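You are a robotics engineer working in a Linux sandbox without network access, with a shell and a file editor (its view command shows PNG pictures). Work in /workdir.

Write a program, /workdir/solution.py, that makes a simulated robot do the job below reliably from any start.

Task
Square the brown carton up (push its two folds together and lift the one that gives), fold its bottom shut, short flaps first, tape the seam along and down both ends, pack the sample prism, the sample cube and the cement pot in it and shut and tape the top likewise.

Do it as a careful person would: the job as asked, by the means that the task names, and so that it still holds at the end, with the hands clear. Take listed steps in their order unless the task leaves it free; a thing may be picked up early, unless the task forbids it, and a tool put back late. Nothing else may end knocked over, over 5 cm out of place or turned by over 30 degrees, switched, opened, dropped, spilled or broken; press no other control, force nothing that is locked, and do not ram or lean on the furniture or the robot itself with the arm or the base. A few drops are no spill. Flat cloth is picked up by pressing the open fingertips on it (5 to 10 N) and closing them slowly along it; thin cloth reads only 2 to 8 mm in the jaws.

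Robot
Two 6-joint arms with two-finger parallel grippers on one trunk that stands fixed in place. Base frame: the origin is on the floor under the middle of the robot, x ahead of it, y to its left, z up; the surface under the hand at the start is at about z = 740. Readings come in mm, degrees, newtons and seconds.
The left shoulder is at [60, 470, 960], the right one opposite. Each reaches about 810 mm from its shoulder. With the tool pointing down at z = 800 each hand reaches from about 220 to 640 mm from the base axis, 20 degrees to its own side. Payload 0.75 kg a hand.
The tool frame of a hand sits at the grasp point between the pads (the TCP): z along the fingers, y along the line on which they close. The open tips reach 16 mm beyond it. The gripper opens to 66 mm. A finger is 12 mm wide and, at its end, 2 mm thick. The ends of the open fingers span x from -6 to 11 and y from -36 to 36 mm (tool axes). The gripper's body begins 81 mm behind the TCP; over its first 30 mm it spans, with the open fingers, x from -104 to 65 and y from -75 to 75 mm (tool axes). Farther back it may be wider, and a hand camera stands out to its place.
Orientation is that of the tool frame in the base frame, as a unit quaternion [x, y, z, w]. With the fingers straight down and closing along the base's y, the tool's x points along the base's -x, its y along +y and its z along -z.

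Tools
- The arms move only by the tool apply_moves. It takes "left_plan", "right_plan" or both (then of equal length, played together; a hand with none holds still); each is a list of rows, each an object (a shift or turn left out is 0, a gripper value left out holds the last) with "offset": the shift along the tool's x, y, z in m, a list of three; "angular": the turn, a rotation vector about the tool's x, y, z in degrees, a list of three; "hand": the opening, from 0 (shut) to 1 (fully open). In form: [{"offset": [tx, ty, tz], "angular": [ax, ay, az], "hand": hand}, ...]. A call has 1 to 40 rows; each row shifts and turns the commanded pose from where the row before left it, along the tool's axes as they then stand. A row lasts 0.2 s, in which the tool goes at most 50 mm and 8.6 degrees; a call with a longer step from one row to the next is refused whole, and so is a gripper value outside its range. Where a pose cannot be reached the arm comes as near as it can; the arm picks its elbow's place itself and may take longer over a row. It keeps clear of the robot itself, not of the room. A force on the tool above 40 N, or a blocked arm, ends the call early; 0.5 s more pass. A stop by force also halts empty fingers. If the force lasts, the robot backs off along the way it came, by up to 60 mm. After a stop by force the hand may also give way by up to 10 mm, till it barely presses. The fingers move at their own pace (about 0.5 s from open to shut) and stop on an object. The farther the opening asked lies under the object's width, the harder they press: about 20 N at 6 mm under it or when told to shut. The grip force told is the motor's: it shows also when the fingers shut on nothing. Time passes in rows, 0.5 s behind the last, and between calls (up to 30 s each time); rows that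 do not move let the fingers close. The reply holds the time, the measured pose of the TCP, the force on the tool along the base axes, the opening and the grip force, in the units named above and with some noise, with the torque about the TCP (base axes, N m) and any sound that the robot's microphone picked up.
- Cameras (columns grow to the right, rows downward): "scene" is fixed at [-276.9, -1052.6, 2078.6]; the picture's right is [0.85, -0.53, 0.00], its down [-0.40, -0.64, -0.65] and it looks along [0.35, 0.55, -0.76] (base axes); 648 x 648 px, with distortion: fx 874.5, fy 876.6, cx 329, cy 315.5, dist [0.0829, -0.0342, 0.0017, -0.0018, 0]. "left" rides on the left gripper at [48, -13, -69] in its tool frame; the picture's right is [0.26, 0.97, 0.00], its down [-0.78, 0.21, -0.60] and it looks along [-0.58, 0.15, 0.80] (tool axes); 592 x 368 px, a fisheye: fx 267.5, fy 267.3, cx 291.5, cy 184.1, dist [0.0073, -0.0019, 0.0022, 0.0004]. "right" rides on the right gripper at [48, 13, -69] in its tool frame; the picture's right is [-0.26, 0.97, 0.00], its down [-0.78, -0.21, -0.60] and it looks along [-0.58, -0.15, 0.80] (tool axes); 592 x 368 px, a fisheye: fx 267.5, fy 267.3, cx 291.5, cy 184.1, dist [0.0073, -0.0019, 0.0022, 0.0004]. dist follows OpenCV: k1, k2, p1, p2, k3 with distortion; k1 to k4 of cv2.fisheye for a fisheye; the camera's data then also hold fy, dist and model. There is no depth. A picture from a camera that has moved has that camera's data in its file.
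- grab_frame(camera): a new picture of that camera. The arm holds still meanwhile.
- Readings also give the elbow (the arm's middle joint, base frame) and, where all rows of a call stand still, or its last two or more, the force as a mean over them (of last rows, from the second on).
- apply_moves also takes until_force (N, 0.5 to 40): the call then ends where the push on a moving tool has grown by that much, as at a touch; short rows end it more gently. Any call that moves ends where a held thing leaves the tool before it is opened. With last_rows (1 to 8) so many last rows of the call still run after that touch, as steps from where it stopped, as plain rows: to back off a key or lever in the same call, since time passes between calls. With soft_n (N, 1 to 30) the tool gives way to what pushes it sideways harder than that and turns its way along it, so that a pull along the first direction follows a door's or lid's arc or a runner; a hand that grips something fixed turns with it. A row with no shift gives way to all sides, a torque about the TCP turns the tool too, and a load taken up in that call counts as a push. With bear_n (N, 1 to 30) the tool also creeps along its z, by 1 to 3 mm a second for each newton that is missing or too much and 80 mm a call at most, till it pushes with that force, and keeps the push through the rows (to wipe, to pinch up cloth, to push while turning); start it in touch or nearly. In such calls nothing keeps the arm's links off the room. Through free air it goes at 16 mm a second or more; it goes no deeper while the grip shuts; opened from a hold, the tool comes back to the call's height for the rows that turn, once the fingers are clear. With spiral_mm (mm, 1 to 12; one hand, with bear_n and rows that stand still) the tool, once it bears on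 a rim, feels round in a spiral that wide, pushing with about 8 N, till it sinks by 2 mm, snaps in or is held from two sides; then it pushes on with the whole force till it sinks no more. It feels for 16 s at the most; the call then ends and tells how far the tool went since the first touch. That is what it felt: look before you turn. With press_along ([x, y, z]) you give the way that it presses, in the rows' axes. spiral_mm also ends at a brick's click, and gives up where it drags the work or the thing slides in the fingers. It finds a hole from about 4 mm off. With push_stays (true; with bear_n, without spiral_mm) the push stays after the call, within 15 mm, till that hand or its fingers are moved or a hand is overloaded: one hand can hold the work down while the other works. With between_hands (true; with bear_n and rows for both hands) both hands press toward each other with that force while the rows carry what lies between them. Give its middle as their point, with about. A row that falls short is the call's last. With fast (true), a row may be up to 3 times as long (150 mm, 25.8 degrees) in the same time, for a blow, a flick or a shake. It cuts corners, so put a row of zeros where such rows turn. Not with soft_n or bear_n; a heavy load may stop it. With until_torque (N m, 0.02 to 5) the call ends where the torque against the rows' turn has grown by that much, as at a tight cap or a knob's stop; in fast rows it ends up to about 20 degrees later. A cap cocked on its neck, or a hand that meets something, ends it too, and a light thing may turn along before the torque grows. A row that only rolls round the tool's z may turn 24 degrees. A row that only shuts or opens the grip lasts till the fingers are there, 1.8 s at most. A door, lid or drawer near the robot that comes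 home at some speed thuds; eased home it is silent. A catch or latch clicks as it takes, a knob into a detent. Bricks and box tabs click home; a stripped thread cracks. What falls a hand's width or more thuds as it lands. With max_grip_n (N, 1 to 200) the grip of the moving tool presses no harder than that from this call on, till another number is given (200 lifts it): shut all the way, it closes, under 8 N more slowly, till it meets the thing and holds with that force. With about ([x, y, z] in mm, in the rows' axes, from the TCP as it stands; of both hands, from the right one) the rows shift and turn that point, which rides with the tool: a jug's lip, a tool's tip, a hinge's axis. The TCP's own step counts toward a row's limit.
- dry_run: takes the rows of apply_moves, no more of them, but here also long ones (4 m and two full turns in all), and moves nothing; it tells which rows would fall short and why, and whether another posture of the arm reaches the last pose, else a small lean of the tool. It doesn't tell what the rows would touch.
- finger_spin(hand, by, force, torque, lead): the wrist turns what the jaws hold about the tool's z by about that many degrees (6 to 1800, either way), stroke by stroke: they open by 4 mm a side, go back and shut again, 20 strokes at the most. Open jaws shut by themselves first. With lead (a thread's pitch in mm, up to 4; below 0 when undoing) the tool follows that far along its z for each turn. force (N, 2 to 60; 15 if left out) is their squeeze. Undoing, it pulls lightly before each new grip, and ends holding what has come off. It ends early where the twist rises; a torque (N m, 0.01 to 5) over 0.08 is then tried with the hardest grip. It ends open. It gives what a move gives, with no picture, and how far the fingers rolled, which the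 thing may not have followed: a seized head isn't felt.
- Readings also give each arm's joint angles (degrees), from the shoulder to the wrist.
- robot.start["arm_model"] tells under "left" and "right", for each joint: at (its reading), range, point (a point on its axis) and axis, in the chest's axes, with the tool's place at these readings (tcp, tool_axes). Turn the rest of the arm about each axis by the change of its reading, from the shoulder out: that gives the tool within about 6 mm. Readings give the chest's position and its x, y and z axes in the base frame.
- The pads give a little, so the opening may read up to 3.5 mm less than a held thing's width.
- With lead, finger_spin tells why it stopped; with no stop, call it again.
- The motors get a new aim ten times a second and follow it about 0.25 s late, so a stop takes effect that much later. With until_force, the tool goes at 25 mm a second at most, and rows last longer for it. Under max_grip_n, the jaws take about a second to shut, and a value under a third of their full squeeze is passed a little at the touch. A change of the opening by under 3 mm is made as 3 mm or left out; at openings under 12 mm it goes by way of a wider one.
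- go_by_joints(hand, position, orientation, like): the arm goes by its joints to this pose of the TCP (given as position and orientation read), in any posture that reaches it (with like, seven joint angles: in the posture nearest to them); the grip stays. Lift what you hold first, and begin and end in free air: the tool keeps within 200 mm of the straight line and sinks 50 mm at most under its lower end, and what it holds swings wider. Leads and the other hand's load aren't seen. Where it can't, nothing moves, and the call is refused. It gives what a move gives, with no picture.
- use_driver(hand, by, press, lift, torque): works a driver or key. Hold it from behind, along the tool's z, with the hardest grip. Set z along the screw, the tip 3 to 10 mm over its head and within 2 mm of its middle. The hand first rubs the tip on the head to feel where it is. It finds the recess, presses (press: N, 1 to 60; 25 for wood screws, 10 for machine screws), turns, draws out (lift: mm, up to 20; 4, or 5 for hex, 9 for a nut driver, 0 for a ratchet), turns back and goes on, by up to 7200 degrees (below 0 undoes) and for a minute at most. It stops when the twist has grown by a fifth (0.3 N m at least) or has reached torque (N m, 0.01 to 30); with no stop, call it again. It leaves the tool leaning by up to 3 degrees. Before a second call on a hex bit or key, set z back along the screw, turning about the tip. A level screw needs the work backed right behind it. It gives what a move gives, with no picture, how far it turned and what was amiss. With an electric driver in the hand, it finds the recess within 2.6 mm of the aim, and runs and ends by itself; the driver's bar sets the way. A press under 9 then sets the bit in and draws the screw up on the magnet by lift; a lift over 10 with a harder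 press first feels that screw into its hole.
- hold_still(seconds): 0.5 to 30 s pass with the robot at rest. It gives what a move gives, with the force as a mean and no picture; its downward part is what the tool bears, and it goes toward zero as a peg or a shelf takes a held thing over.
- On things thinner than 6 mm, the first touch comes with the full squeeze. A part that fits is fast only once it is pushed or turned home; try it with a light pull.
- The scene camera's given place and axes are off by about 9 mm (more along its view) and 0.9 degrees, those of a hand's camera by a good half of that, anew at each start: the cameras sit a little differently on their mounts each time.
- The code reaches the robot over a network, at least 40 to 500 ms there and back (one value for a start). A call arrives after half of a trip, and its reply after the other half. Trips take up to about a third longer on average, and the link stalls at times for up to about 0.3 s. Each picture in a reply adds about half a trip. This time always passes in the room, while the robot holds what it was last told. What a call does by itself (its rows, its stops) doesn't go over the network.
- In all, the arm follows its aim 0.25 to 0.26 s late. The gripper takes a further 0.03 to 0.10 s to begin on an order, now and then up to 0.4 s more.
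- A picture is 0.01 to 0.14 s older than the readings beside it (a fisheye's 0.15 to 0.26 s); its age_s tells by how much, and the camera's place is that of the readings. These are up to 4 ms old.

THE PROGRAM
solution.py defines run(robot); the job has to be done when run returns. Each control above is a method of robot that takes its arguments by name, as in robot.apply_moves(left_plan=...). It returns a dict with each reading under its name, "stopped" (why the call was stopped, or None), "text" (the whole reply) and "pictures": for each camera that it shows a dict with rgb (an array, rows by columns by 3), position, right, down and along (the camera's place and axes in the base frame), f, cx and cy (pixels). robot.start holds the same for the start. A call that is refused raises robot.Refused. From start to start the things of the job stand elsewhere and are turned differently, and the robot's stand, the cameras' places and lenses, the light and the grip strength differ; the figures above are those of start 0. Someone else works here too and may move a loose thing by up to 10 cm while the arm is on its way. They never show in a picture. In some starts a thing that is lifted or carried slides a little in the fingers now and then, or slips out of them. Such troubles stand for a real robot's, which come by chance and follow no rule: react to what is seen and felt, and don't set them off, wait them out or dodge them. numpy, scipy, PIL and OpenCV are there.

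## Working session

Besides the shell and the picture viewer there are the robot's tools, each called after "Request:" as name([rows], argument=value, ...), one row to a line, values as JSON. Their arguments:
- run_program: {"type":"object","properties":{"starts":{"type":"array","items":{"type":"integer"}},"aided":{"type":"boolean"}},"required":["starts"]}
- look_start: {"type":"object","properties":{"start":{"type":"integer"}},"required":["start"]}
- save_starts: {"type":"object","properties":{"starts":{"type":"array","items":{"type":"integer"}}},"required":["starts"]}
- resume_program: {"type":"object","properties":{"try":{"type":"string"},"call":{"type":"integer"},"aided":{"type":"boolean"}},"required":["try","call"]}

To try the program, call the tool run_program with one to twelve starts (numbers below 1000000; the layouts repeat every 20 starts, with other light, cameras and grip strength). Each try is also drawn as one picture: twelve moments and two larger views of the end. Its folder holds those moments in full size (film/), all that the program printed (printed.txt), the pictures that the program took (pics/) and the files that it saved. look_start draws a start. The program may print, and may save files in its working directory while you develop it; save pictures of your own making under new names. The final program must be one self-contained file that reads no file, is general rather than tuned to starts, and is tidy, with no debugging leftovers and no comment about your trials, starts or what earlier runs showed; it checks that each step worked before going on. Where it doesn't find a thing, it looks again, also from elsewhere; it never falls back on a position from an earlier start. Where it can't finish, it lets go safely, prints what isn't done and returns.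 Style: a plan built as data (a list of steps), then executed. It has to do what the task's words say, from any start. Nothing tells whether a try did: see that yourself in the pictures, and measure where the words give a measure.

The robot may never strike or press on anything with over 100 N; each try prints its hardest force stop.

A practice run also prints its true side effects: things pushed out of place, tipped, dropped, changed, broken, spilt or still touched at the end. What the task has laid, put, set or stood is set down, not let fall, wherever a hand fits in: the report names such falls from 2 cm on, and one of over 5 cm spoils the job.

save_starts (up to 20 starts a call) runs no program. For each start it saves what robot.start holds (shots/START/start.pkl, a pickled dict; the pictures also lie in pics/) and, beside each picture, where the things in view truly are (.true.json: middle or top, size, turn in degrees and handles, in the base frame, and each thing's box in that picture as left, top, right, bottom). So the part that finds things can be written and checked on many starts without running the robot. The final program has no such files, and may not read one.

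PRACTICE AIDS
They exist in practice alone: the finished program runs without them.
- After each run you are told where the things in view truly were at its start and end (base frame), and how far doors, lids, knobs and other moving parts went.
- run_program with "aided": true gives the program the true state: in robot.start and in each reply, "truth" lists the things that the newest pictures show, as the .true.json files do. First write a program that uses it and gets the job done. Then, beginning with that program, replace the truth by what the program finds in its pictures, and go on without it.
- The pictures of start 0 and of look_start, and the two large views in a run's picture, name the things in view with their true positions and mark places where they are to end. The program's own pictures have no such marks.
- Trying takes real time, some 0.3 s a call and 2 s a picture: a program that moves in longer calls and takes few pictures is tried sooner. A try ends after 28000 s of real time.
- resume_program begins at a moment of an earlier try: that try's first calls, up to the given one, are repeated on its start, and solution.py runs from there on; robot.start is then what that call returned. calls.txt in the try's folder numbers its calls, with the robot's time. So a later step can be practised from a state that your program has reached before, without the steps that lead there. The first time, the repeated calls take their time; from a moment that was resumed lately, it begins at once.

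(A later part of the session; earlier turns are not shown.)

View /workdir/runs/002_start5/film.png

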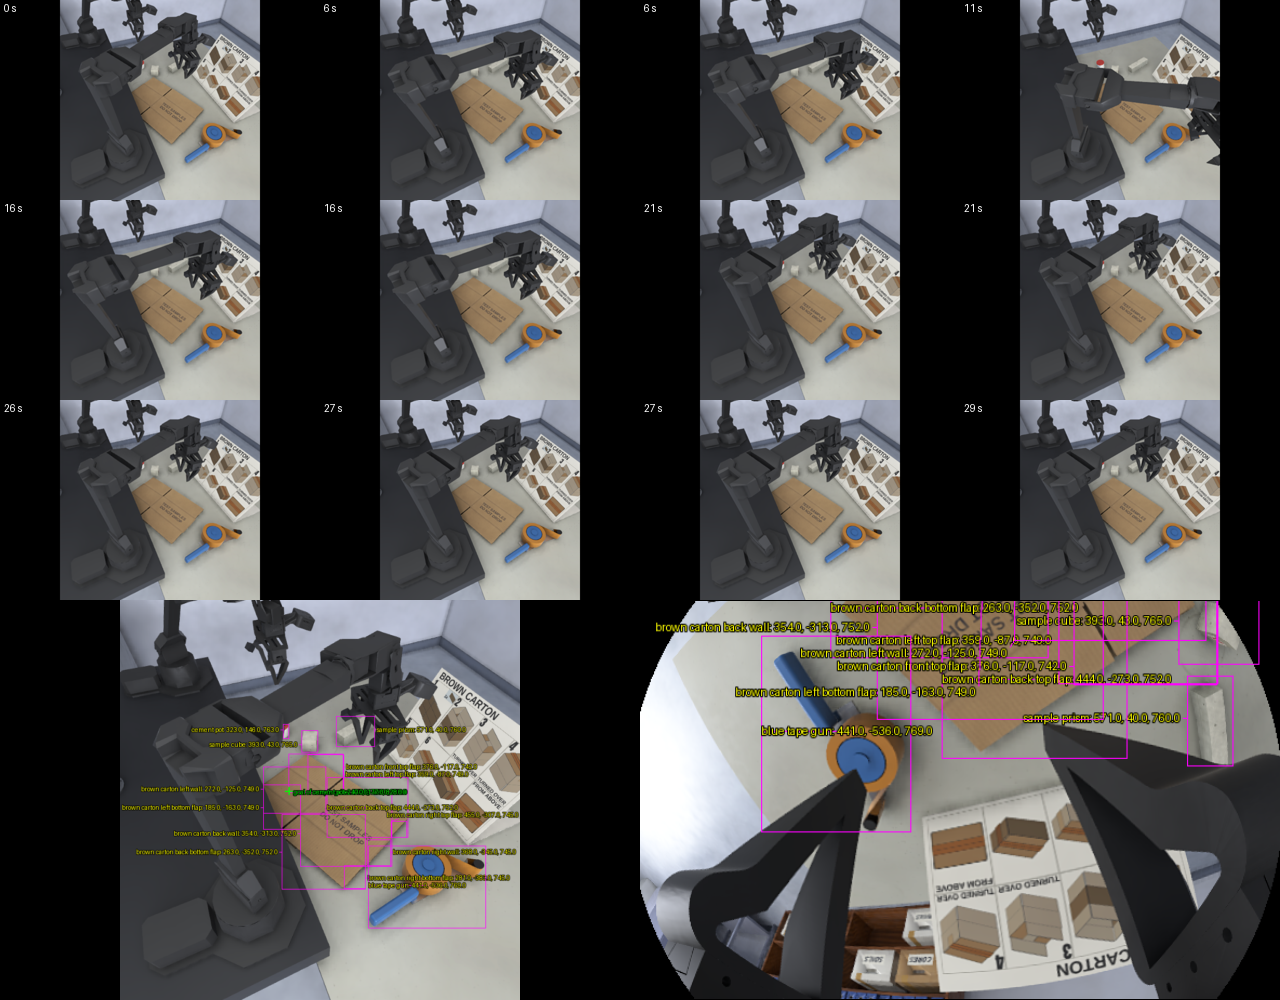

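```bash
cd /workdir; cat > dev/core.py <<'EOF'
import numpy as np, pickle, time, os, json, cv2
from scipy.spatial.transform import Rotation as Rot
from scipy.optimize import least_squares
np.set_printoptions(precision=1, suppress=True, linewidth=200)
X, Y, Z = np.eye(3)
TABLE = 740.0
SIDES = ('left', 'right')
def vec(*a): return np.array(a, float)
def unit(v):
    v = np.asarray(v, float); return v / np.linalg.norm(v)
def rot(axis, deg): return Rot.from_rotvec(unit(axis) * np.radians(deg)).as_matrix()
def rotvec(R): return np.degrees(Rot.from_matrix(R[:3, :3]).as_rotvec())
def from_rotvec(v): return Rot.from_rotvec(np.radians(v)).as_matrix()
def pose(p=(0, 0, 0), R=None):
    T = np.eye(4); T[:3, 3] = p
    if R is not None: T[:3, :3] = R
    return T
def inv(T): return pose(-T[:3, :3].T @ T[:3, 3], T[:3, :3].T)
def apply(T, p): return np.asarray(p, float) @ T[:3, :3].T + T[:3, 3]
def shifted(T, d): return pose(T[:3, 3] + d, T[:3, :3])
def turned(T, axis, deg, about=None):
    R = rot(axis, deg); c = T[:3, 3] if about is None else np.asarray(about, float)
    return pose(c + R @ (T[:3, 3] - c), R @ T[:3, :3])
def aim(z, x=None, y=None):
    z = unit(z)
    if y is None: y = unit(np.cross(z, x))
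    else: y = unit(np.asarray(y, float) - z * np.dot(y, z))
    return np.column_stack([np.cross(y, z), y, z])
def blend(A, B, t):
    return pose(A[:3, 3] + t * (B[:3, 3] - A[:3, 3]), A[:3, :3] @ from_rotvec(t * rotvec(A[:3, :3].T @ B[:3, :3])))
def gap(A, B): return np.linalg.norm(A[:3, 3] - B[:3, 3]), np.linalg.norm(rotvec(A[:3, :3].T @ B[:3, :3]))
def sind(a): return np.sin(np.radians(a))
def cosd(a): return np.cos(np.radians(a))
def heading(a): return vec(cosd(a), sind(a), 0)

UPPER, BEND, FORE, HAND = 305.9, 11.25, 300.0, 199.7
LIMITS = np.array([[-175, 175], [-104, 70], [2, 178], [-175, 175], [-105, 126], [-175, 175]], float)
SIGN = {'left': -1, 'right': 1}
def shoulder(side): return vec(60, -470 * SIGN[side], 960)
def chain(side, q):
    s = SIGN[side]
    R0 = rot(Z, s * q[0]); p0 = shoulder(side)
    elbow = p0 + R0 @ rot(Y, q[1] + BEND) @ Z * UPPER
    R2 = R0 @ rot(Y, q[1] + q[2])
    wrist = elbow + R2 @ Z * FORE
    R3 = R2 @ rot(Z, s * q[3]); R4 = R3 @ rot(Y, q[4]); R5 = R4 @ rot(Z, s * q[5])
    axes = [s * Z, R0 @ Y, R0 @ Y, s * R2 @ Z, R3 @ Y, s * R4 @ Z]
    return pose(wrist + R5 @ Z * HAND, R5), [p0, p0, elbow, wrist, wrist, wrist], axes
def fk(side, q): return chain(side, q)[0]
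def ik(side, T):
    s = SIGN[side]
    w = T[:3, 3] - HAND * T[:3, 2] - shoulder(side)
    d = np.linalg.norm(w)
    if d > UPPER + FORE - 1 or d < 20: return []
    a = np.degrees(np.arctan2(w[1], w[0]))
    el = np.degrees(np.arctan2(np.hypot(w[0], w[1]), w[2]))
    up = el - np.degrees(np.arccos((UPPER**2 + d * d - FORE**2) / (2 * UPPER * d)))
    fo = el + np.degrees(np.arccos((FORE**2 + d * d - UPPER**2) / (2 * FORE * d)))
    M = (rot(Z, a) @ rot(Y, fo)).T @ T[:3, :3]
    out = []
    for k in (1, -1):
        q4 = k * np.degrees(np.arccos(np.clip(M[2, 2], -1, 1)))
        q3 = np.degrees(np.arctan2(k * M[1, 2], k * M[0, 2]))
        q5 = np.degrees(np.arctan2(k * M[2, 1], -k * M[2, 0]))
        out.append(vec(s * a, up - BEND, fo - up + BEND, s * q3, q4, s * q5))
    return out
def margin(q): return float(np.min(np.minimum(q - LIMITS[:, 0], LIMITS[:, 1] - q)))

class Camera:
    def __init__(self, pic):
        self.rgb = pic.get('rgb')
        R = np.column_stack([pic['right'], pic['down'], pic['along']]).astype(float)
        self.T = pose(pic['position'], Rot.from_matrix(R).as_matrix())
        self.f = vec(pic['f'], pic.get('fy', pic['f'])); self.c = vec(pic['cx'], pic['cy'])
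        self.dist = np.asarray(pic.get('dist', np.zeros(5)), float); self.fisheye = pic.get('model') == 'fisheye'
    def lens(self, P):
        k = self.dist
        if self.fisheye:
            r = np.maximum(np.hypot(P[..., 0], P[..., 1]), 1e-9); t = np.arctan2(r, P[..., 2]); t2 = t * t
            g = t * (1 + t2 * (k[0] + t2 * (k[1] + t2 * (k[2] + t2 * k[3])))) / r
            return P[..., :2] * g[..., None] * self.f + self.c
        z = np.maximum(P[..., 2], 1e-6); x, y = P[..., 0] / z, P[..., 1] / z
        r2 = np.minimum(x * x + y * y, 1.2); g = 1 + r2 * (k[0] + r2 * (k[1] + r2 * k[4]))
        return np.stack([x * g + 2 * k[2] * x * y + k[3] * (r2 + 2 * x * x), y * g + k[2] * (r2 + 2 * y * y) + 2 * k[3] * x * y], -1) * self.f + self.c
    def project(self, P, T=None): return self.lens(apply(inv(self.T if T is None else T), P))
    def local_rays(self, uv):
        uv = np.asarray(uv, float).reshape(-1, 2); m = (uv - self.c) / self.f; k = self.dist
        if self.fisheye:
            r = np.maximum(np.linalg.norm(m, axis=1), 1e-9); t = r.copy()
            for _ in range(6):
                t2 = t * t; t = r / (1 + t2 * (k[0] + t2 * (k[1] + t2 * (k[2] + t2 * k[3]))))
            return np.column_stack([m * (np.sin(t) / r)[:, None], np.cos(t)])
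        P = np.column_stack([m, np.ones(len(m))])
        for _ in range(8): P[:, :2] -= (self.lens(P) - uv) / self.f
        return P / np.linalg.norm(P, axis=1, keepdims=True)
    def rays(self, uv): return self.local_rays(uv) @ self.T[:3, :3].T
    def on_plane(self, uv, z):
        d = self.rays(uv); o = self.T[:3, 3]
        return o + d * ((z - o[2]) / d[:, 2])[:, None]
EOF
cat > dev/xbot.py <<'EOF'
class Bot:
    def __init__(self, robot, state=None):
        self.robot = robot; self.last = robot.start; self.n = 0; self.log = []; self.npic = 0
        self.cmd = {s: self.read(s) for s in SIDES}
        self.truth = {}
        if state:
            self.cmd = {s: np.array(state['cmd'][s]) for s in SIDES}; self.n = state['n']
        self.take(robot.start, 0)
        self.out = open('log.txt', 'w')
    def say(self, *a): print(f'[{self.n}]', *a, file=self.out); self.out.flush()
    def take(self, r, dn=1):
        self.n += dn
        if 'left_position' in r: self.last = r
        if 'truth' in r:
            th = r['truth']['things'] if isinstance(r['truth'], dict) else r['truth']
            for t in th: self.truth[t['name'].replace('brown carton ', '')] = t
        self.log.append({'n': self.n, 'cmd': {s: self.cmd[s].tolist() for s in SIDES}, 'r': {k: v for k, v in r.items() if k != 'pictures'}})
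        return r
    def save(self): pickle.dump(self.log, open('log.pkl', 'wb'))
    def read(self, s): return pose(self.last[s + '_position'], Rot.from_quat(self.last[s + '_orientation']).as_matrix())
    def q(self, s): return np.delete(np.array(self.last[s + '_joint angles']), 2)
    def force(self, s): return np.array(self.last.get(s + '_mean force', self.last[s + '_force']))
    def width(self, s): return self.last[s + '_width']
    def play(self, paths, hands=None, **opt):
        n = max(len(p) for p in paths.values())
        for i in range(0, n, 40):
            plans = {}
            for s, p in paths.items():
                rows = []; A = self.cmd[s]
                for j in range(i, min(n, i + 40)):
                    B = p[min(j, len(p) - 1)]; D = inv(A) @ B; A = B
                    row = {'offset': (D[:3, 3] / 1000).tolist(), 'angular': rotvec(D).tolist()}
                    if hands and s in hands: row['hand'] = float(hands[s])
                    rows.append(row)
                plans[s + '_plan'] = rows; self.cmd[s] = A
            r = self.robot.apply_moves(**plans, **opt)
            if r['stopped'] or any(k in opt for k in ('soft_n', 'bear_n')):
                self.last = r
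                for s in paths: self.cmd[s] = self.read(s)
            self.take(r)
            extra = {k: v for k, v in r.items() if k not in ('text', 'truth', 'pictures', 'clock') and not k.startswith(('left_', 'right_', 'chest')) and 'allow a turn' not in k and v is not None}
            if extra: self.say('  !', extra)
            if r['stopped']: return r
        return r
    def move(self, left=None, right=None, speed=30, turn=7, hands=None, rest=0, **opt):
        tg = {s: (T if isinstance(T, list) else [T]) for s, T in (('left', left), ('right', right)) if T is not None}
        m = max(len(v) for v in tg.values()); paths = {s: [] for s in tg}; cur = {s: self.cmd[s] for s in tg}
        for k in range(m):
            nx = {s: v[min(k, len(v) - 1)] for s, v in tg.items()}
            n = max(1, *[int(np.ceil(max(gap(cur[s], nx[s])[0] / speed, gap(cur[s], nx[s])[1] / turn) - 1e-6)) for s in tg])
            for s in tg: paths[s] += [blend(cur[s], nx[s], (i + 1) / n) for i in range(n)]
            cur = nx
        for s in tg: paths[s] += [cur[s]] * rest
        return self.play(paths, hands, **opt)
    def grip(self, s, opening, **opt): return self.play({s: [self.cmd[s]] * 3}, {s: opening}, **opt)
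    def joints(self, s, T, like=None):
        kw = {} if like is None else {'like': np.insert(like, 2, 0).tolist()}
        r = self.robot.go_by_joints(hand=s, position=T[:3, 3].tolist(), orientation=Rot.from_matrix(T[:3, :3]).as_quat().tolist(), **kw)
        self.cmd[s] = T.copy(); return self.take(r)
    def wait(self, t): return self.take(self.robot.hold_still(seconds=t))
    def look(self, cam, name=None):
        r = self.take(self.robot.grab_frame(camera=cam)); p = r['pictures'][cam]
        self.npic += 1
        pickle.dump({'pic': p, 'last': {k: v for k, v in self.last.items() if k != 'pictures'}, 'truth': dict(self.truth), 'cam': cam, 'n': self.n}, open(f'p{self.npic:03d}_{name or cam}.pkl', 'wb'))
        return Camera(p)
    def status(self, tag='', sides=SIDES):
        t = self.truth; o = [tag]
        for s in sides:
            o.append(f"{s[0].upper()} p{self.read(s)[:3,3]} e{self.read(s)[:3,3]-self.cmd[s][:3,3]} F{self.force(s)} w{self.width(s):.0f}")
        self.say(*o)
    def carton(self, tag=''):
        t = self.truth; g = lambda n: t[n]['now'] if n in t else np.nan
        c = t.get('brown carton', {})
        self.say(tag, 'carton', c.get('centre'), c.get('yaw'), c.get('tilt'), 'walls', g('right wall'), 'bot LRFB', [g(k + ' bottom flap') for k in ('left', 'right', 'front', 'back')], 'top', [g(k + ' top flap') for k in ('left', 'right', 'front', 'back')])
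def run(robot):
    b = Bot(robot, globals().get('STATE'))
    try: main(b)
    except Exception:
        import traceback; b.say(traceback.format_exc()); print(traceback.format_exc())
    b.save()
EOF
cat > dev/mk.py <<'EOF'
#!/usr/bin/env python3
"""mk.py exp.py [try call]: builds solution.py from core, xbot, helpers and the experiment"""
import sys, pickle, glob, os
os.chdir('/workdir')
src = open('dev/core.py').read() + open('dev/xbot.py').read()
if os.path.exists('dev/xhelp.py'): src += open('dev/xhelp.py').read()
src += open('dev/' + sys.argv[1]).read()
if len(sys.argv) > 2:
    d = glob.glob(f'runs/{int(sys.argv[2]):03d}_*')[0]
    log = pickle.load(open(d + '/log.pkl', 'rb'))
    e = log[-1] if len(sys.argv) < 4 else [x for x in log if x['n'] == int(sys.argv[3])][-1]
    src += f"\nSTATE = {dict(n=e['n'], cmd=e['cmd'])!r}\n"
    print(d, 'call', e['n'])
open('solution.py', 'w').write(src)
EOF
cat > dev/show.py <<'EOF'
#!/usr/bin/env python3
"""show.py try [pattern or indices] : montage of the saved pictures -> tmp/s.png"""
import sys, pickle, glob, numpy as np, cv2
d = glob.glob(f'/workdir/runs/{int(sys.argv[1]):03d}_*')[0]
fs = sorted(glob.glob(d + '/p[0-9]*.pkl'))
args = sys.argv[2:]; scale = 1; cols = None; crop = None
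sel = []
for a in args:
    if a.startswith('x'): scale = float(a[1:])
    elif a.startswith('c') and a[1:].isdigit(): cols = int(a[1:])
    elif a.startswith('@'): crop = [int(v) for v in a[1:].split(',')]
    elif a.isdigit(): sel += [f for f in fs if int(f.split('/')[-1][1:4]) == int(a)]
    elif '-' in a and a.replace('-', '').isdigit():
        lo, hi = map(int, a.split('-')); sel += [f for f in fs if lo <= int(f.split('/')[-1][1:4]) <= hi]
    else: sel += [f for f in fs if a in f.split('/')[-1]]
fs = sel or fs
ims = []
for f in fs:
    e = pickle.load(open(f, 'rb')); im = e['pic']['rgb'][:, :, ::-1].copy()
    if crop: im = im[crop[1]:crop[3], crop[0]:crop[2]]
    im = cv2.resize(im, None, fx=scale, fy=scale, interpolation=cv2.INTER_CUBIC if scale > 1 else cv2.INTER_AREA)
    cv2.putText(im, f.split('/')[-1][1:-4] + f" [{e['n']}]", (5, 16), 0, 0.5, (0, 255, 255), 1); ims.append(im)
W = (cols or max(1, int(1900 / max(i.shape[1] for i in ims)))) * max(i.shape[1] for i in ims)
rows = [[]]
for im in ims:
    if sum(i.shape[1] for i in rows[-1]) + im.shape[1] > W: rows.append([])
    rows[-1].append(im)
W = max(sum(i.shape[1] for i in r) for r in rows)
out = []
for r in rows:
    h = max(i.shape[0] for i in r); c = np.zeros((h, W, 3), np.uint8); x = 0
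    for i in r: c[:i.shape[0], x:x + i.shape[1]] = i; x += i.shape[1]
    out.append(c)
cv2.imwrite('/workdir/tmp/s.png', np.vstack(out))
EOF
chmod +x dev/*.py
python3 - <<'EOF'
exec(open('/workdir/dev/core.py').read())
for s in (0,3,7):
  d=pickle.load(open(f'/workdir/shots/{s}/start.pkl','rb'))
  for side in SIDES:
    m=d['arm_model'][side]; q=np.delete(m['at'],2); T=fk(side,q)
    print(T[:3,3]-d[side+'_position'], np.round(rotvec(T[:3,:3].T@np.array(m['tool_axes']).T),2), ik(side,T)[0]-q)
    c=Camera(d['pictures'][side]); M=inv(T)@c.T; print(M[:3,3], np.round(M[:3,:3].T,3).tolist(), c.f, c.c)
EOF
cat > dev/x1.py <<'EOF'
CAM = {s: pose((48, 13*SIGN[s], -69), aim((-0.58, -0.15*SIGN[s], 0.80), x=(-0.26*SIGN[s], 0.97, 0))) for s in SIDES}
def main(b):
    g = b.truth['blue tape gun']; c = vec(*g['centre']); yaw = g['yaw']
    G = pose(c, rot(Z, yaw))
    b.move(right=shifted(b.cmd['right'], 40*Z))
    for (px, py, pz, a) in [(0,0,190,0),(90,20,120,0),(110,30,90,0),(110,30,90,90),(110,30,90,-90),(110,30,90,150),(-60,-20,130,0),(-40,0,130,90),(-40,0,130,-90)]:
        R = rot(Z, yaw+a) @ aim(-Z, y=Y)
        T = pose((0,0,0), R) @ CAM['right']
        # the spot in the upper middle of the picture
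        d = T[:3,:3] @ unit((0,-0.35,1)); tgt = apply(G,(px,py,0))
        campos = tgt - d*( (pz+69)/-d[2])
        P = pose(campos - T[:3,3], R)
        b.move(right=[pose(vec(*b.cmd['right'][:2,3], 950), b.cmd['right'][:3,:3]), pose(vec(*P[:2,3], 950), R), P], rest=2, speed=45)
        b.status('look', ['right']); b.look('right')
EOF
dev/mk.py x1.py
```

```text
[-0.1 -0.2  0. ] [ 0.  -0.1 -0.1] [ 0.  0. -0.  0. -0. -0.]
[ 47.8 -12.  -69.8] [[0.256, 0.967, -0.0], [-0.774, 0.205, -0.599], [-0.579, 0.154, 0.801]] [267.5 267.3] [291.5 184.1]
[0.1 0.2 0. ] [-0.  -0.1  0. ] [ 0.  0.  0. -0. -0.  0.]
[ 47.4  11.6 -69.8] [[-0.257, 0.966, -0.001], [-0.774, -0.207, -0.599], [-0.579, -0.153, 0.801]] [267.5 267.3] [291.5 184.1]
[-0.1 -0.1  0.1] [ 0.  -0.1 -0. ] [ 0.  0. -0.  0.  0.  0.]
[ 48.5 -12.6 -69.7] [[0.258, 0.966, 0.0], [-0.776, 0.208, -0.596], [-0.576, 0.154, 0.803]] [267.5 267.3] [291.5 184.1]
[ 0.   0.1 -0.1] [ 0.  -0.1  0.1] [ 0.  0. -0.  0.  0.  0.]
[ 47.1  13.2 -69.8] [[-0.255, 0.967, 0.0], [-0.776, -0.205, -0.596], [-0.577, -0.153, 0.803]] [267.5 267.3] [291.5 184.1]
[-0.   0.1  0.1] [ 0. -0. -0.] [ 0.  0. -0.  0.  0.  0.]
[ 48.3 -13.  -69.7] [[0.256, 0.967, -0.0], [-0.775, 0.205, -0.597], [-0.578, 0.153, 0.802]] [267.5 267.3] [291.5 184.1]
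[0.  0.1 0.3] [-0.  -0.   0.1] [ 0. -0.  0.  0.  0.  0.]
[ 47.5  13.2 -69.6] [[-0.257, 0.966, -0.001], [-0.775, -0.207, -0.597], [-0.577, -0.153, 0.802]] [267.5 267.3] [291.5 184.1]
```

Request:
run_program(starts=[5], aided=true)

```text
start 5: the program ran to its end; ended at 37 s after 19 calls; force stops 0; side effects: none; picture: runs/003_start5/film.png
truly, at the start (base frame, mm): brown carton middle [286.0, -157.0, 742.0], turned -66.0 degrees; sample prism middle [571.0, 40.0, 760.0], turned -162.0 degrees; brown carton inside top [240.0, -177.0, 828.0], turned -66.0 degrees; sample cube middle [393.0, 43.0, 765.0], turned 62.0 degrees; cement pot middle [323.0, 146.0, 763.0], turned -66.0 degrees; brown carton back wall middle [354.0, -313.0, 752.0], turned to 178.0 degrees (shut 90.0, open 0.0); brown carton right wall middle [368.0, -345.0, 745.0], turned to 2.0 degrees (shut 90.0, open 0.0); brown carton back top flap middle [444.0, -273.0, 752.0], turned to 0.0 degrees (shut 90.0, open 0.0); brown carton right top flap middle [455.0, -307.0, 745.0], turned to -0.0 degrees (shut 90.0, open 0.0); brown carton left top flap middle [359.0, -87.0, 749.0], turned to 0.0 degrees (shut 90.0, open 0.0); brown carton back bottom flap middle [263.0, -352.0, 752.0], turned to 0.0 degrees (shut 90.0, open 0.0); brown carton right bottom flap middle [281.0, -383.0, 745.0], turned to -0.0 degrees (shut 90.0, open 0.0); brown carton left wall middle [272.0, -125.0, 749.0], turned to 2.0 degrees (shut 90.0, open 0.0); brown carton front top flap middle [376.0, -117.0, 742.0], turned to 0.0 degrees (shut 90.0, open 0.0); blue tape gun middle [441.0, -536.0, 769.0], turned 9.0 degrees; brown carton left bottom flap middle [185.0, -163.0, 749.0], turned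 to 0.0 degrees (shut 90.0, open 0.0)
truly, at the end (base frame, mm): brown carton middle [286.0, -157.0, 742.0], turned -66.0 degrees; sample prism middle [571.0, 40.0, 760.0], turned -162.0 degrees; brown carton inside top [240.0, -177.0, 828.0], turned -66.0 degrees; sample cube middle [393.0, 43.0, 765.0], turned 62.0 degrees; cement pot middle [323.0, 146.0, 763.0], turned -66.0 degrees; blue tape gun middle [441.0, -536.0, 769.0], turned 9.0 degrees; brown carton left top flap middle [359.0, -87.0, 749.0], turned to 0.0 degrees (shut 90.0, open 0.0); brown carton left wall middle [272.0, -125.0, 749.0], turned to 2.0 degrees (shut 90.0, open 0.0); brown carton front top flap middle [376.0, -117.0, 742.0], turned to 0.0 degrees (shut 90.0, open 0.0); brown carton left bottom flap middle [185.0, -163.0, 749.0], turned to 0.0 degrees (shut 90.0, open 0.0); brown carton front bottom flap middle [195.0, -196.0, 742.0], turned to 0.0 degrees (shut 90.0, open 0.0); brown carton right top flap middle [455.0, -307.0, 745.0], turned to -0.0 degrees (shut 90.0, open 0.0); leaflet middle [724.0, -284.0, 873.0], turned -89.0 degrees; brown carton right wall middle [368.0, -345.0, 745.0], turned to 2.0 degrees (shut 90.0, open 0.0); brown carton back top flap middle [444.0, -273.0, 752.0], turned to 0.0 degrees (shut 90.0, open 0.0); brown carton back wall middle [354.0, -313.0, 752.0], turned to 178.0 degrees (shut 90.0, open 0.0)
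truly, parts that move: brown carton back wall turns from 90 (shut) to 0 (open) degrees: 178 at the start, 178 to 178 on the way, 178 at the end; brown carton right wall turns from 90 (shut) to 0 (open) degrees: 2 at the start, 2 to 2 on the way, 2 at the end; brown carton back top flap turns from 90 (shut) to 0 (open) degrees: 0 at the start, 0 to 0 on the way, 0 at the end; brown carton right top flap turns from 90 (shut) to 0 (open) degrees: -0 at the start, -0 to -0 on the way, -0 at the end; brown carton left top flap turns from 90 (shut) to 0 (open) degrees: 0 at the start, 0 to 0 on the way, 0 at the end; brown carton back bottom flap turns from 90 (shut) to 0 (open) degrees: 0 at the start, 0 to 0 on the way, 0 at the end; brown carton right bottom flap turns from 90 (shut) to 0 (open) degrees: -0 at the start, -0 to -0 on the way, -0 at the end; brown carton left wall turns from 90 (shut) to 0 (open) degrees: 2 at the start, 2 to 2 on the way, 2 at the end
```

```bash
cd /workdir; dev/show.py 3; cat runs/003*/log.txt | head -20
```

```text
[2] look R p[ 406.9 -533.6  957.3] e[-2.   0.5 -1.7] F[-2.6  0.5 -1.5] w66
[4] look R p[ 518.  -501.   892.3] e[1.3 1.2 3.3] F[ 0.6 -0.   1.2] w66
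[6] look R p[ 545.  -488.7  864. ] e[0.7 1.4 5. ] F[ 0.6 -0.2  1.5] w66
[8] look R p[ 549.3 -489.1  863.7] e[3.4 0.7 4.7] F[0.4 0.  1.6] w66
[10] look R p[ 545.2 -487.3  864.1] e[1.1 1.2 5.1] F[ 0.6 -0.4  1.2] w66
[12]   ! {'right hand out of reach, approached as far as the arm can': 'row 18 (row 18: joint 6 at its end (1 is at the shoulder); short by 1.0 mm and 3.0 degrees)'}
[12] look R p[ 544.6 -487.7  942.3] e[-1.3  1.  83.3] F[ 1.7 -0.3  0.4] w66
[14]   ! {'right hand out of reach, approached as far as the arm can': 'row 4 (row 4: joint 6 at its end (1 is at the shoulder); short by 7.0 mm and 7.0 degrees)'}
[14] look R p[ 545.1 -490.1 1033. ] e[173.4  74.8 134. ] F[-3.8 -1.  -3.2] w66
[16] look R p[ 516.3 -496.5 1031.9] e[115.   59.  132.9] F[ 6.7 -0.3  1.4] w66
[18]   ! {'right hand out of reach, approached as far as the arm can': 'row 16 (row 16: joint 6 at its end (1 is at the shoulder); short by 2.0 mm and 4.0 degrees)'}
[18] look R p[ 512.9 -512.  1090.9] e[111.2  17.1 191.9] F[ 2.3 -0.9  2.4] w66
```

View /workdir/tmp/s.png

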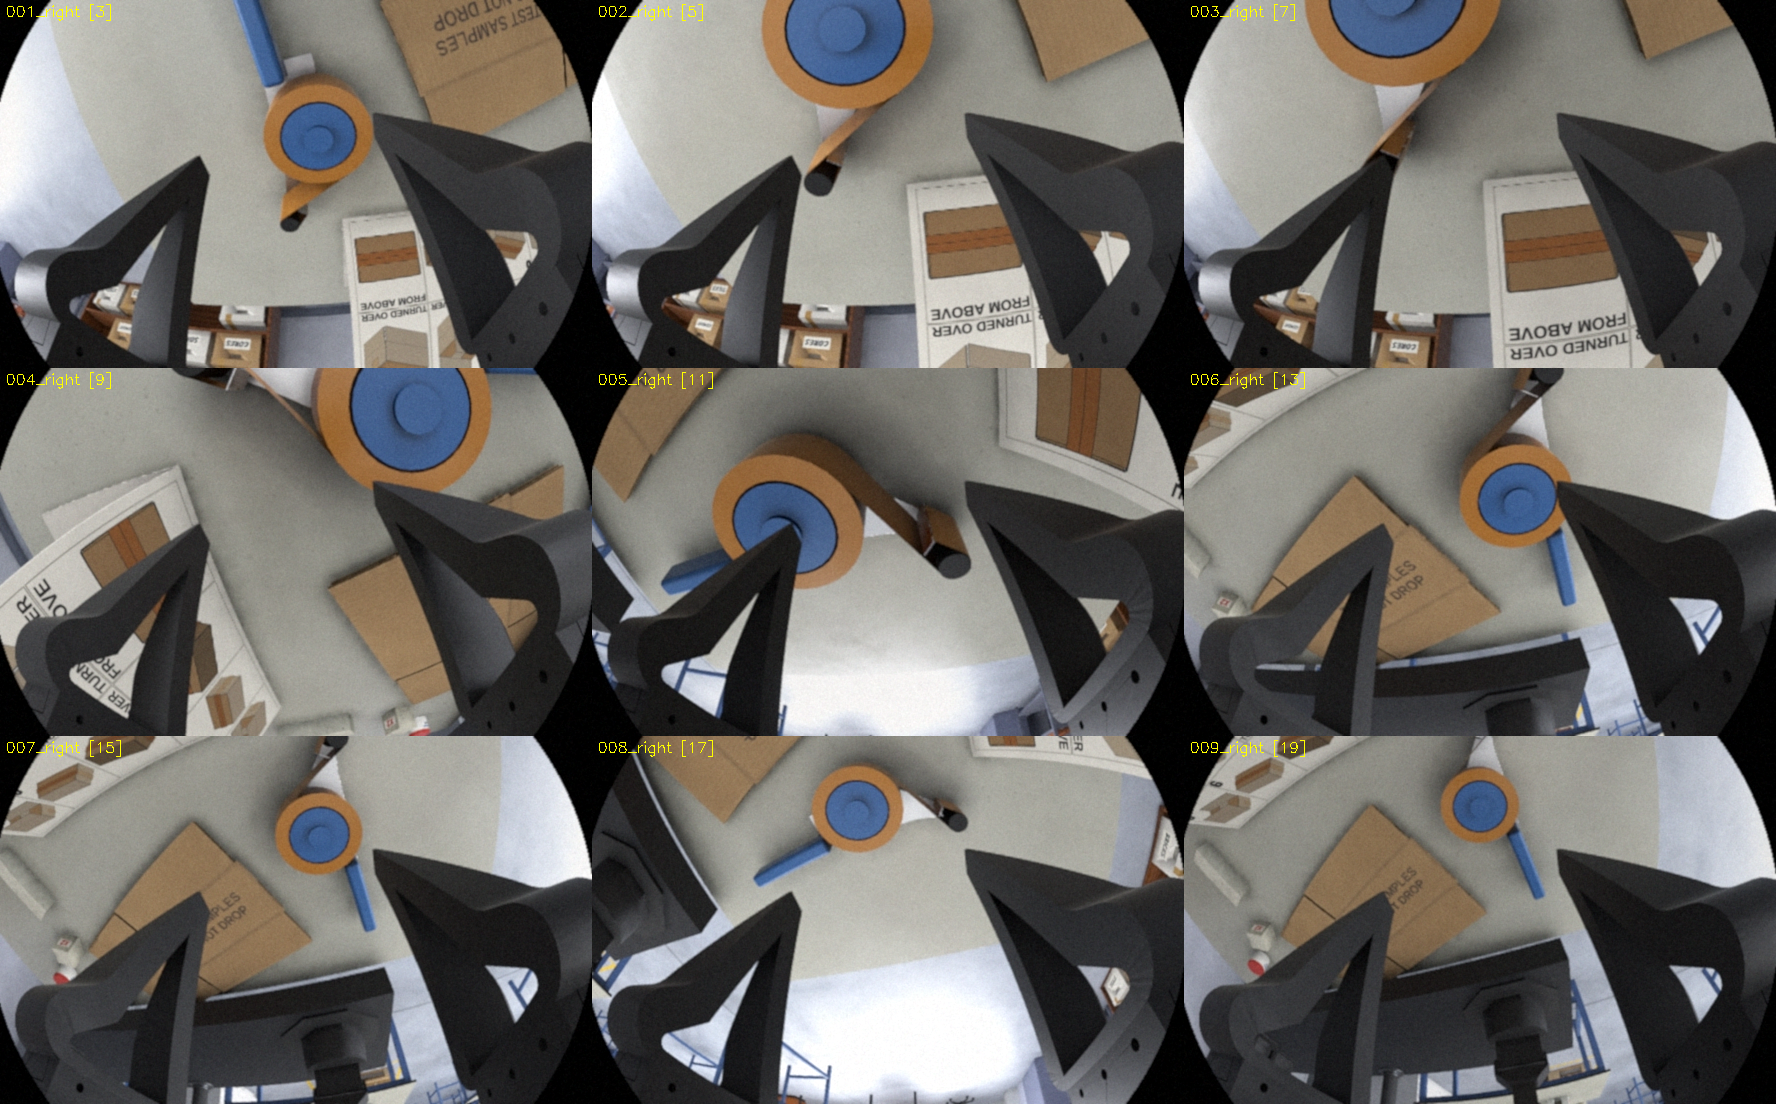

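```bash
cd /workdir; python3 - <<'EOF'
s=open('dev/xbot.py').read()
s=s.replace("""            if r['stopped'] or any(k in opt""","""            short = any('out of reach' in k for k in r)
            if r['stopped'] or short or any(k in opt""")
s=s.replace("            if r['stopped']: return r","            if r['stopped'] or short: return r")
s=s.replace("    def grip(self","""    def glide(self, left=None, right=None, speed=40, turn=7.5, **opt):
        tg = {s: np.array(q, float) for s, q in (('left', left), ('right', right)) if q is not None}; q0 = {}
        for s in tg:
            q0[s] = min(ik(s, self.cmd[s]), key=lambda q: np.abs(q - self.q(s)).sum())
        n = 1
        while True:
            paths = {s: [fk(s, q0[s] + (tg[s] - q0[s]) * i / n) for i in range(n + 1)] for s in tg}
            g = np.array([gap(a, c) for p in paths.values() for a, c in zip(p, p[1:])])
            if g[:, 0].max() <= speed and g[:, 1].max() <= turn and max(np.abs(tg[s] - q0[s]).max() for s in tg) / n <= 10: break
            n += 1
        return self.play({s: p[1:] + [p[-1]] * 2 for s, p in paths.items()}, **opt)
    def grip(self""")
open('dev/xbot.py','w').write(s)
EOF
cat > dev/xhelp.py <<'EOF'
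CAM = {s: pose((48, 13*SIGN[s], -69), aim((-0.577, -0.153*SIGN[s], 0.802), x=(-0.257*SIGN[s], 0.966, 0))) for s in SIDES}
PARK = vec(0, -20, 90, 0, 100, 0)
BODY = np.array([(x, y, z) for x in (-104, 65) for y in (-75, 75) for z in (-81, -130)] + [(0, 36, 16), (0, -36, 16), (-120, 0, -130)], float)
EOF
cat > dev/x2.py <<'EOF'
def main(b):
    g = b.truth['brown carton']; C = pose(g['centre'], rot(Z, g['yaw'])); mid = apply(C, (85, 0, 8))
    rng = np.random.default_rng(1)
    b.glide(left=PARK, right=PARK); b.look('scene')
    for side in SIDES:
        def ok(q):
            T = fk(side, q); P = apply(T, BODY)
            return P[:, 2].min() > 830 and np.all((P[:, 0] < mid[0] + 190) | (P[:, 2] > 1060)) and np.all((P[:, 0] > 230) | (P[:, 2] > 980))
        cur = PARK; k = 0
        while k < 24:
            az, el, d = rng.uniform(0, 360), rng.uniform(30, 90), rng.uniform(260, 420)
            v = heading(az) * cosd(el) + Z * sind(el)
            Rc = aim(-v, y=heading(rng.uniform(0, 360))) @ rot(X, -14)
            T = pose(mid + v * d, Rc) @ inv(CAM[side])
            qs = [q for q in ik(side, T) if margin(q) > 8 and q[4] > 15]
            if not qs: continue
            q = qs[0]
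            if not all(ok(cur + (q - cur) * t) for t in np.linspace(0, 1, 12)): continue
            b.glide(**{side: q}); b.look(side); b.say(side, q, b.q(side)); cur = q; k += 1
        b.move(**{side: shifted(b.cmd[side], 60 * Z)})
        b.glide(**{side: PARK})
EOF
dev/mk.py x2.py
```

```text
(no output)
```

Request:
run_program(starts=[14,16], aided=true)

```text
start 14: the program ran to its end; ended at 238 s after 103 calls; force stops 0; side effects: none; picture: runs/004_start14/film.png
truly, at the start (base frame, mm): brown carton middle [400.0, -165.0, 742.0], turned -90.0 degrees; sample prism middle [536.0, 168.0, 760.0], turned -50.0 degrees; brown carton inside top [350.0, -165.0, 828.0], turned -90.0 degrees; sample cube middle [318.0, 72.0, 765.0], turned -53.0 degrees; cement pot middle [417.0, 162.0, 763.0], turned 175.0 degrees; brown carton back wall middle [400.0, -335.0, 752.0], turned to 178.0 degrees (shut 90.0, open 0.0); brown carton right wall middle [400.0, -370.0, 745.0], turned to 2.0 degrees (shut 90.0, open 0.0); brown carton back top flap middle [499.0, -335.0, 752.0], turned to 0.0 degrees (shut 90.0, open 0.0); brown carton back bottom flap middle [301.0, -335.0, 752.0], turned to 0.0 degrees (shut 90.0, open 0.0); brown carton right top flap middle [495.0, -370.0, 745.0], turned to -0.0 degrees (shut 90.0, open 0.0); brown carton right bottom flap middle [305.0, -370.0, 745.0], turned to -0.0 degrees (shut 90.0, open 0.0); brown carton left wall middle [400.0, -130.0, 749.0], turned to 2.0 degrees (shut 90.0, open 0.0); brown carton front top flap middle [499.0, -165.0, 742.0], turned to 0.0 degrees (shut 90.0, open 0.0); brown carton front bottom flap middle [301.0, -165.0, 742.0], turned to 0.0 degrees (shut 90.0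, open 0.0); brown carton left top flap middle [495.0, -130.0, 749.0], turned to 0.0 degrees (shut 90.0, open 0.0); brown carton left bottom flap middle [305.0, -130.0, 749.0], turned to 0.0 degrees (shut 90.0, open 0.0)
truly, at the end (base frame, mm): brown carton middle [400.0, -165.0, 742.0], turned -90.0 degrees; sample prism middle [536.0, 168.0, 760.0], turned -50.0 degrees; brown carton inside top [350.0, -165.0, 828.0], turned -90.0 degrees; sample cube middle [318.0, 72.0, 765.0], turned -53.0 degrees; cement pot middle [417.0, 162.0, 763.0], turned 175.0 degrees; blue tape gun middle [414.0, -606.0, 769.0], turned 10.0 degrees; brown carton right bottom flap middle [305.0, -370.0, 745.0], turned to -0.0 degrees (shut 90.0, open 0.0); brown carton back bottom flap middle [301.0, -335.0, 752.0], turned to 0.0 degrees (shut 90.0, open 0.0); brown carton right wall middle [400.0, -370.0, 745.0], turned to 2.0 degrees (shut 90.0, open 0.0); brown carton back wall middle [400.0, -335.0, 752.0], turned to 178.0 degrees (shut 90.0, open 0.0)
truly, parts that move: brown carton back wall turns from 90 (shut) to 0 (open) degrees: 178 at the start, 178 to 178 on the way, 178 at the end; brown carton right wall turns from 90 (shut) to 0 (open) degrees: 2 at the start, 2 to 2 on the way, 2 at the end; brown carton back top flap turns from 90 (shut) to 0 (open) degrees: 0 at the start, 0 to 0 on the way, 0 at the end; brown carton back bottom flap turns from 90 (shut) to 0 (open) degrees: 0 at the start, 0 to 0 on the way, 0 at the end; brown carton right top flap turns from 90 (shut) to 0 (open) degrees: -0 at the start, -0 to -0 on the way, -0 at the end; brown carton right bottom flap turns from 90 (shut) to 0 (open) degrees: -0 at the start, -0 to -0 on the way, -0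 at the end; brown carton left wall turns from 90 (shut) to 0 (open) degrees: 2 at the start, 2 to 2 on the way, 2 at the end; brown carton front top flap turns from 90 (shut) to 0 (open) degrees: 0 at the start, 0 to 0 on the way, 0 at the end

start 16: the program ran to its end; ended at 249 s after 104 calls; force stops 0; side effects: none; picture: runs/004_start16/film.png
truly, at the start (base frame, mm): brown carton middle [400.0, -115.0, 742.0], turned -90.0 degrees; sample prism middle [582.0, 134.0, 760.0], turned -57.0 degrees; brown carton inside top [350.0, -115.0, 828.0], turned -90.0 degrees; sample cube middle [466.0, 58.0, 765.0], turned -169.0 degrees; cement pot middle [341.0, 141.0, 763.0], turned 51.0 degrees; brown carton left bottom flap middle [305.0, -80.0, 749.0], turned to 0.0 degrees (shut 90.0, open 0.0); brown carton front bottom flap middle [301.0, -115.0, 742.0], turned to 0.0 degrees (shut 90.0, open 0.0); brown carton left wall middle [400.0, -80.0, 749.0], turned to 2.0 degrees (shut 90.0, open 0.0); brown carton back bottom flap middle [301.0, -285.0, 752.0], turned to 0.0 degrees (shut 90.0, open 0.0); brown carton back wall middle [400.0, -285.0, 752.0], turned to 178.0 degrees (shut 90.0, open 0.0); brown carton right bottom flap middle [305.0, -320.0, 745.0], turned to -0.0 degrees (shut 90.0, open 0.0); brown carton left top flap middle [495.0, -80.0, 749.0], turned to 0.0 degrees (shut 90.0, open 0.0); brown carton front top flap middle [499.0, -115.0, 742.0], turned to 0.0 degrees (shut 90.0, open 0.0); brown carton right wall middle [400.0, -320.0, 745.0], turned to 2.0 degrees (shut 90.0, open 0.0); brown carton back top flap middle [499.0, -285.0, 752.0], turned to 0.0 degrees (shut 90.0, open 0.0)
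truly, at the end (base frame, mm): sample prism middle [582.0, 134.0, 760.0], turned -57.0 degrees; brown carton inside top [350.0, -115.0, 828.0], turned -90.0 degrees; sample cube middle [466.0, 58.0, 765.0], turned -169.0 degrees; cement pot middle [341.0, 141.0, 763.0], turned 51.0 degrees; blue tape gun middle [414.0, -556.0, 769.0], turned 10.0 degrees
truly, parts that move: brown carton left bottom flap turns from 90 (shut) to 0 (open) degrees: 0 at the start, 0 to 0 on the way, 0 at the end; brown carton front bottom flap turns from 90 (shut) to 0 (open) degrees: 0 at the start, 0 to 0 on the way, 0 at the end; brown carton left wall turns from 90 (shut) to 0 (open) degrees: 2 at the start, 2 to 2 on the way, 2 at the end; brown carton back bottom flap turns from 90 (shut) to 0 (open) degrees: 0 at the start, 0 to 0 on the way, 0 at the end; brown carton back wall turns from 90 (shut) to 0 (open) degrees: 178 at the start, 178 to 178 on the way, 178 at the end; brown carton right bottom flap turns from 90 (shut) to 0 (open) degrees: -0 at the start, -0 to -0 on the way, -0 at the end; brown carton left top flap turns from 90 (shut) to 0 (open) degrees: 0 at the start, 0 to 0 on the way, 0 at the end; brown carton front top flap turns from 90 (shut) to 0 (open) degrees: 0 at the start, 0 to 0 on the way, 0 at the end
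```

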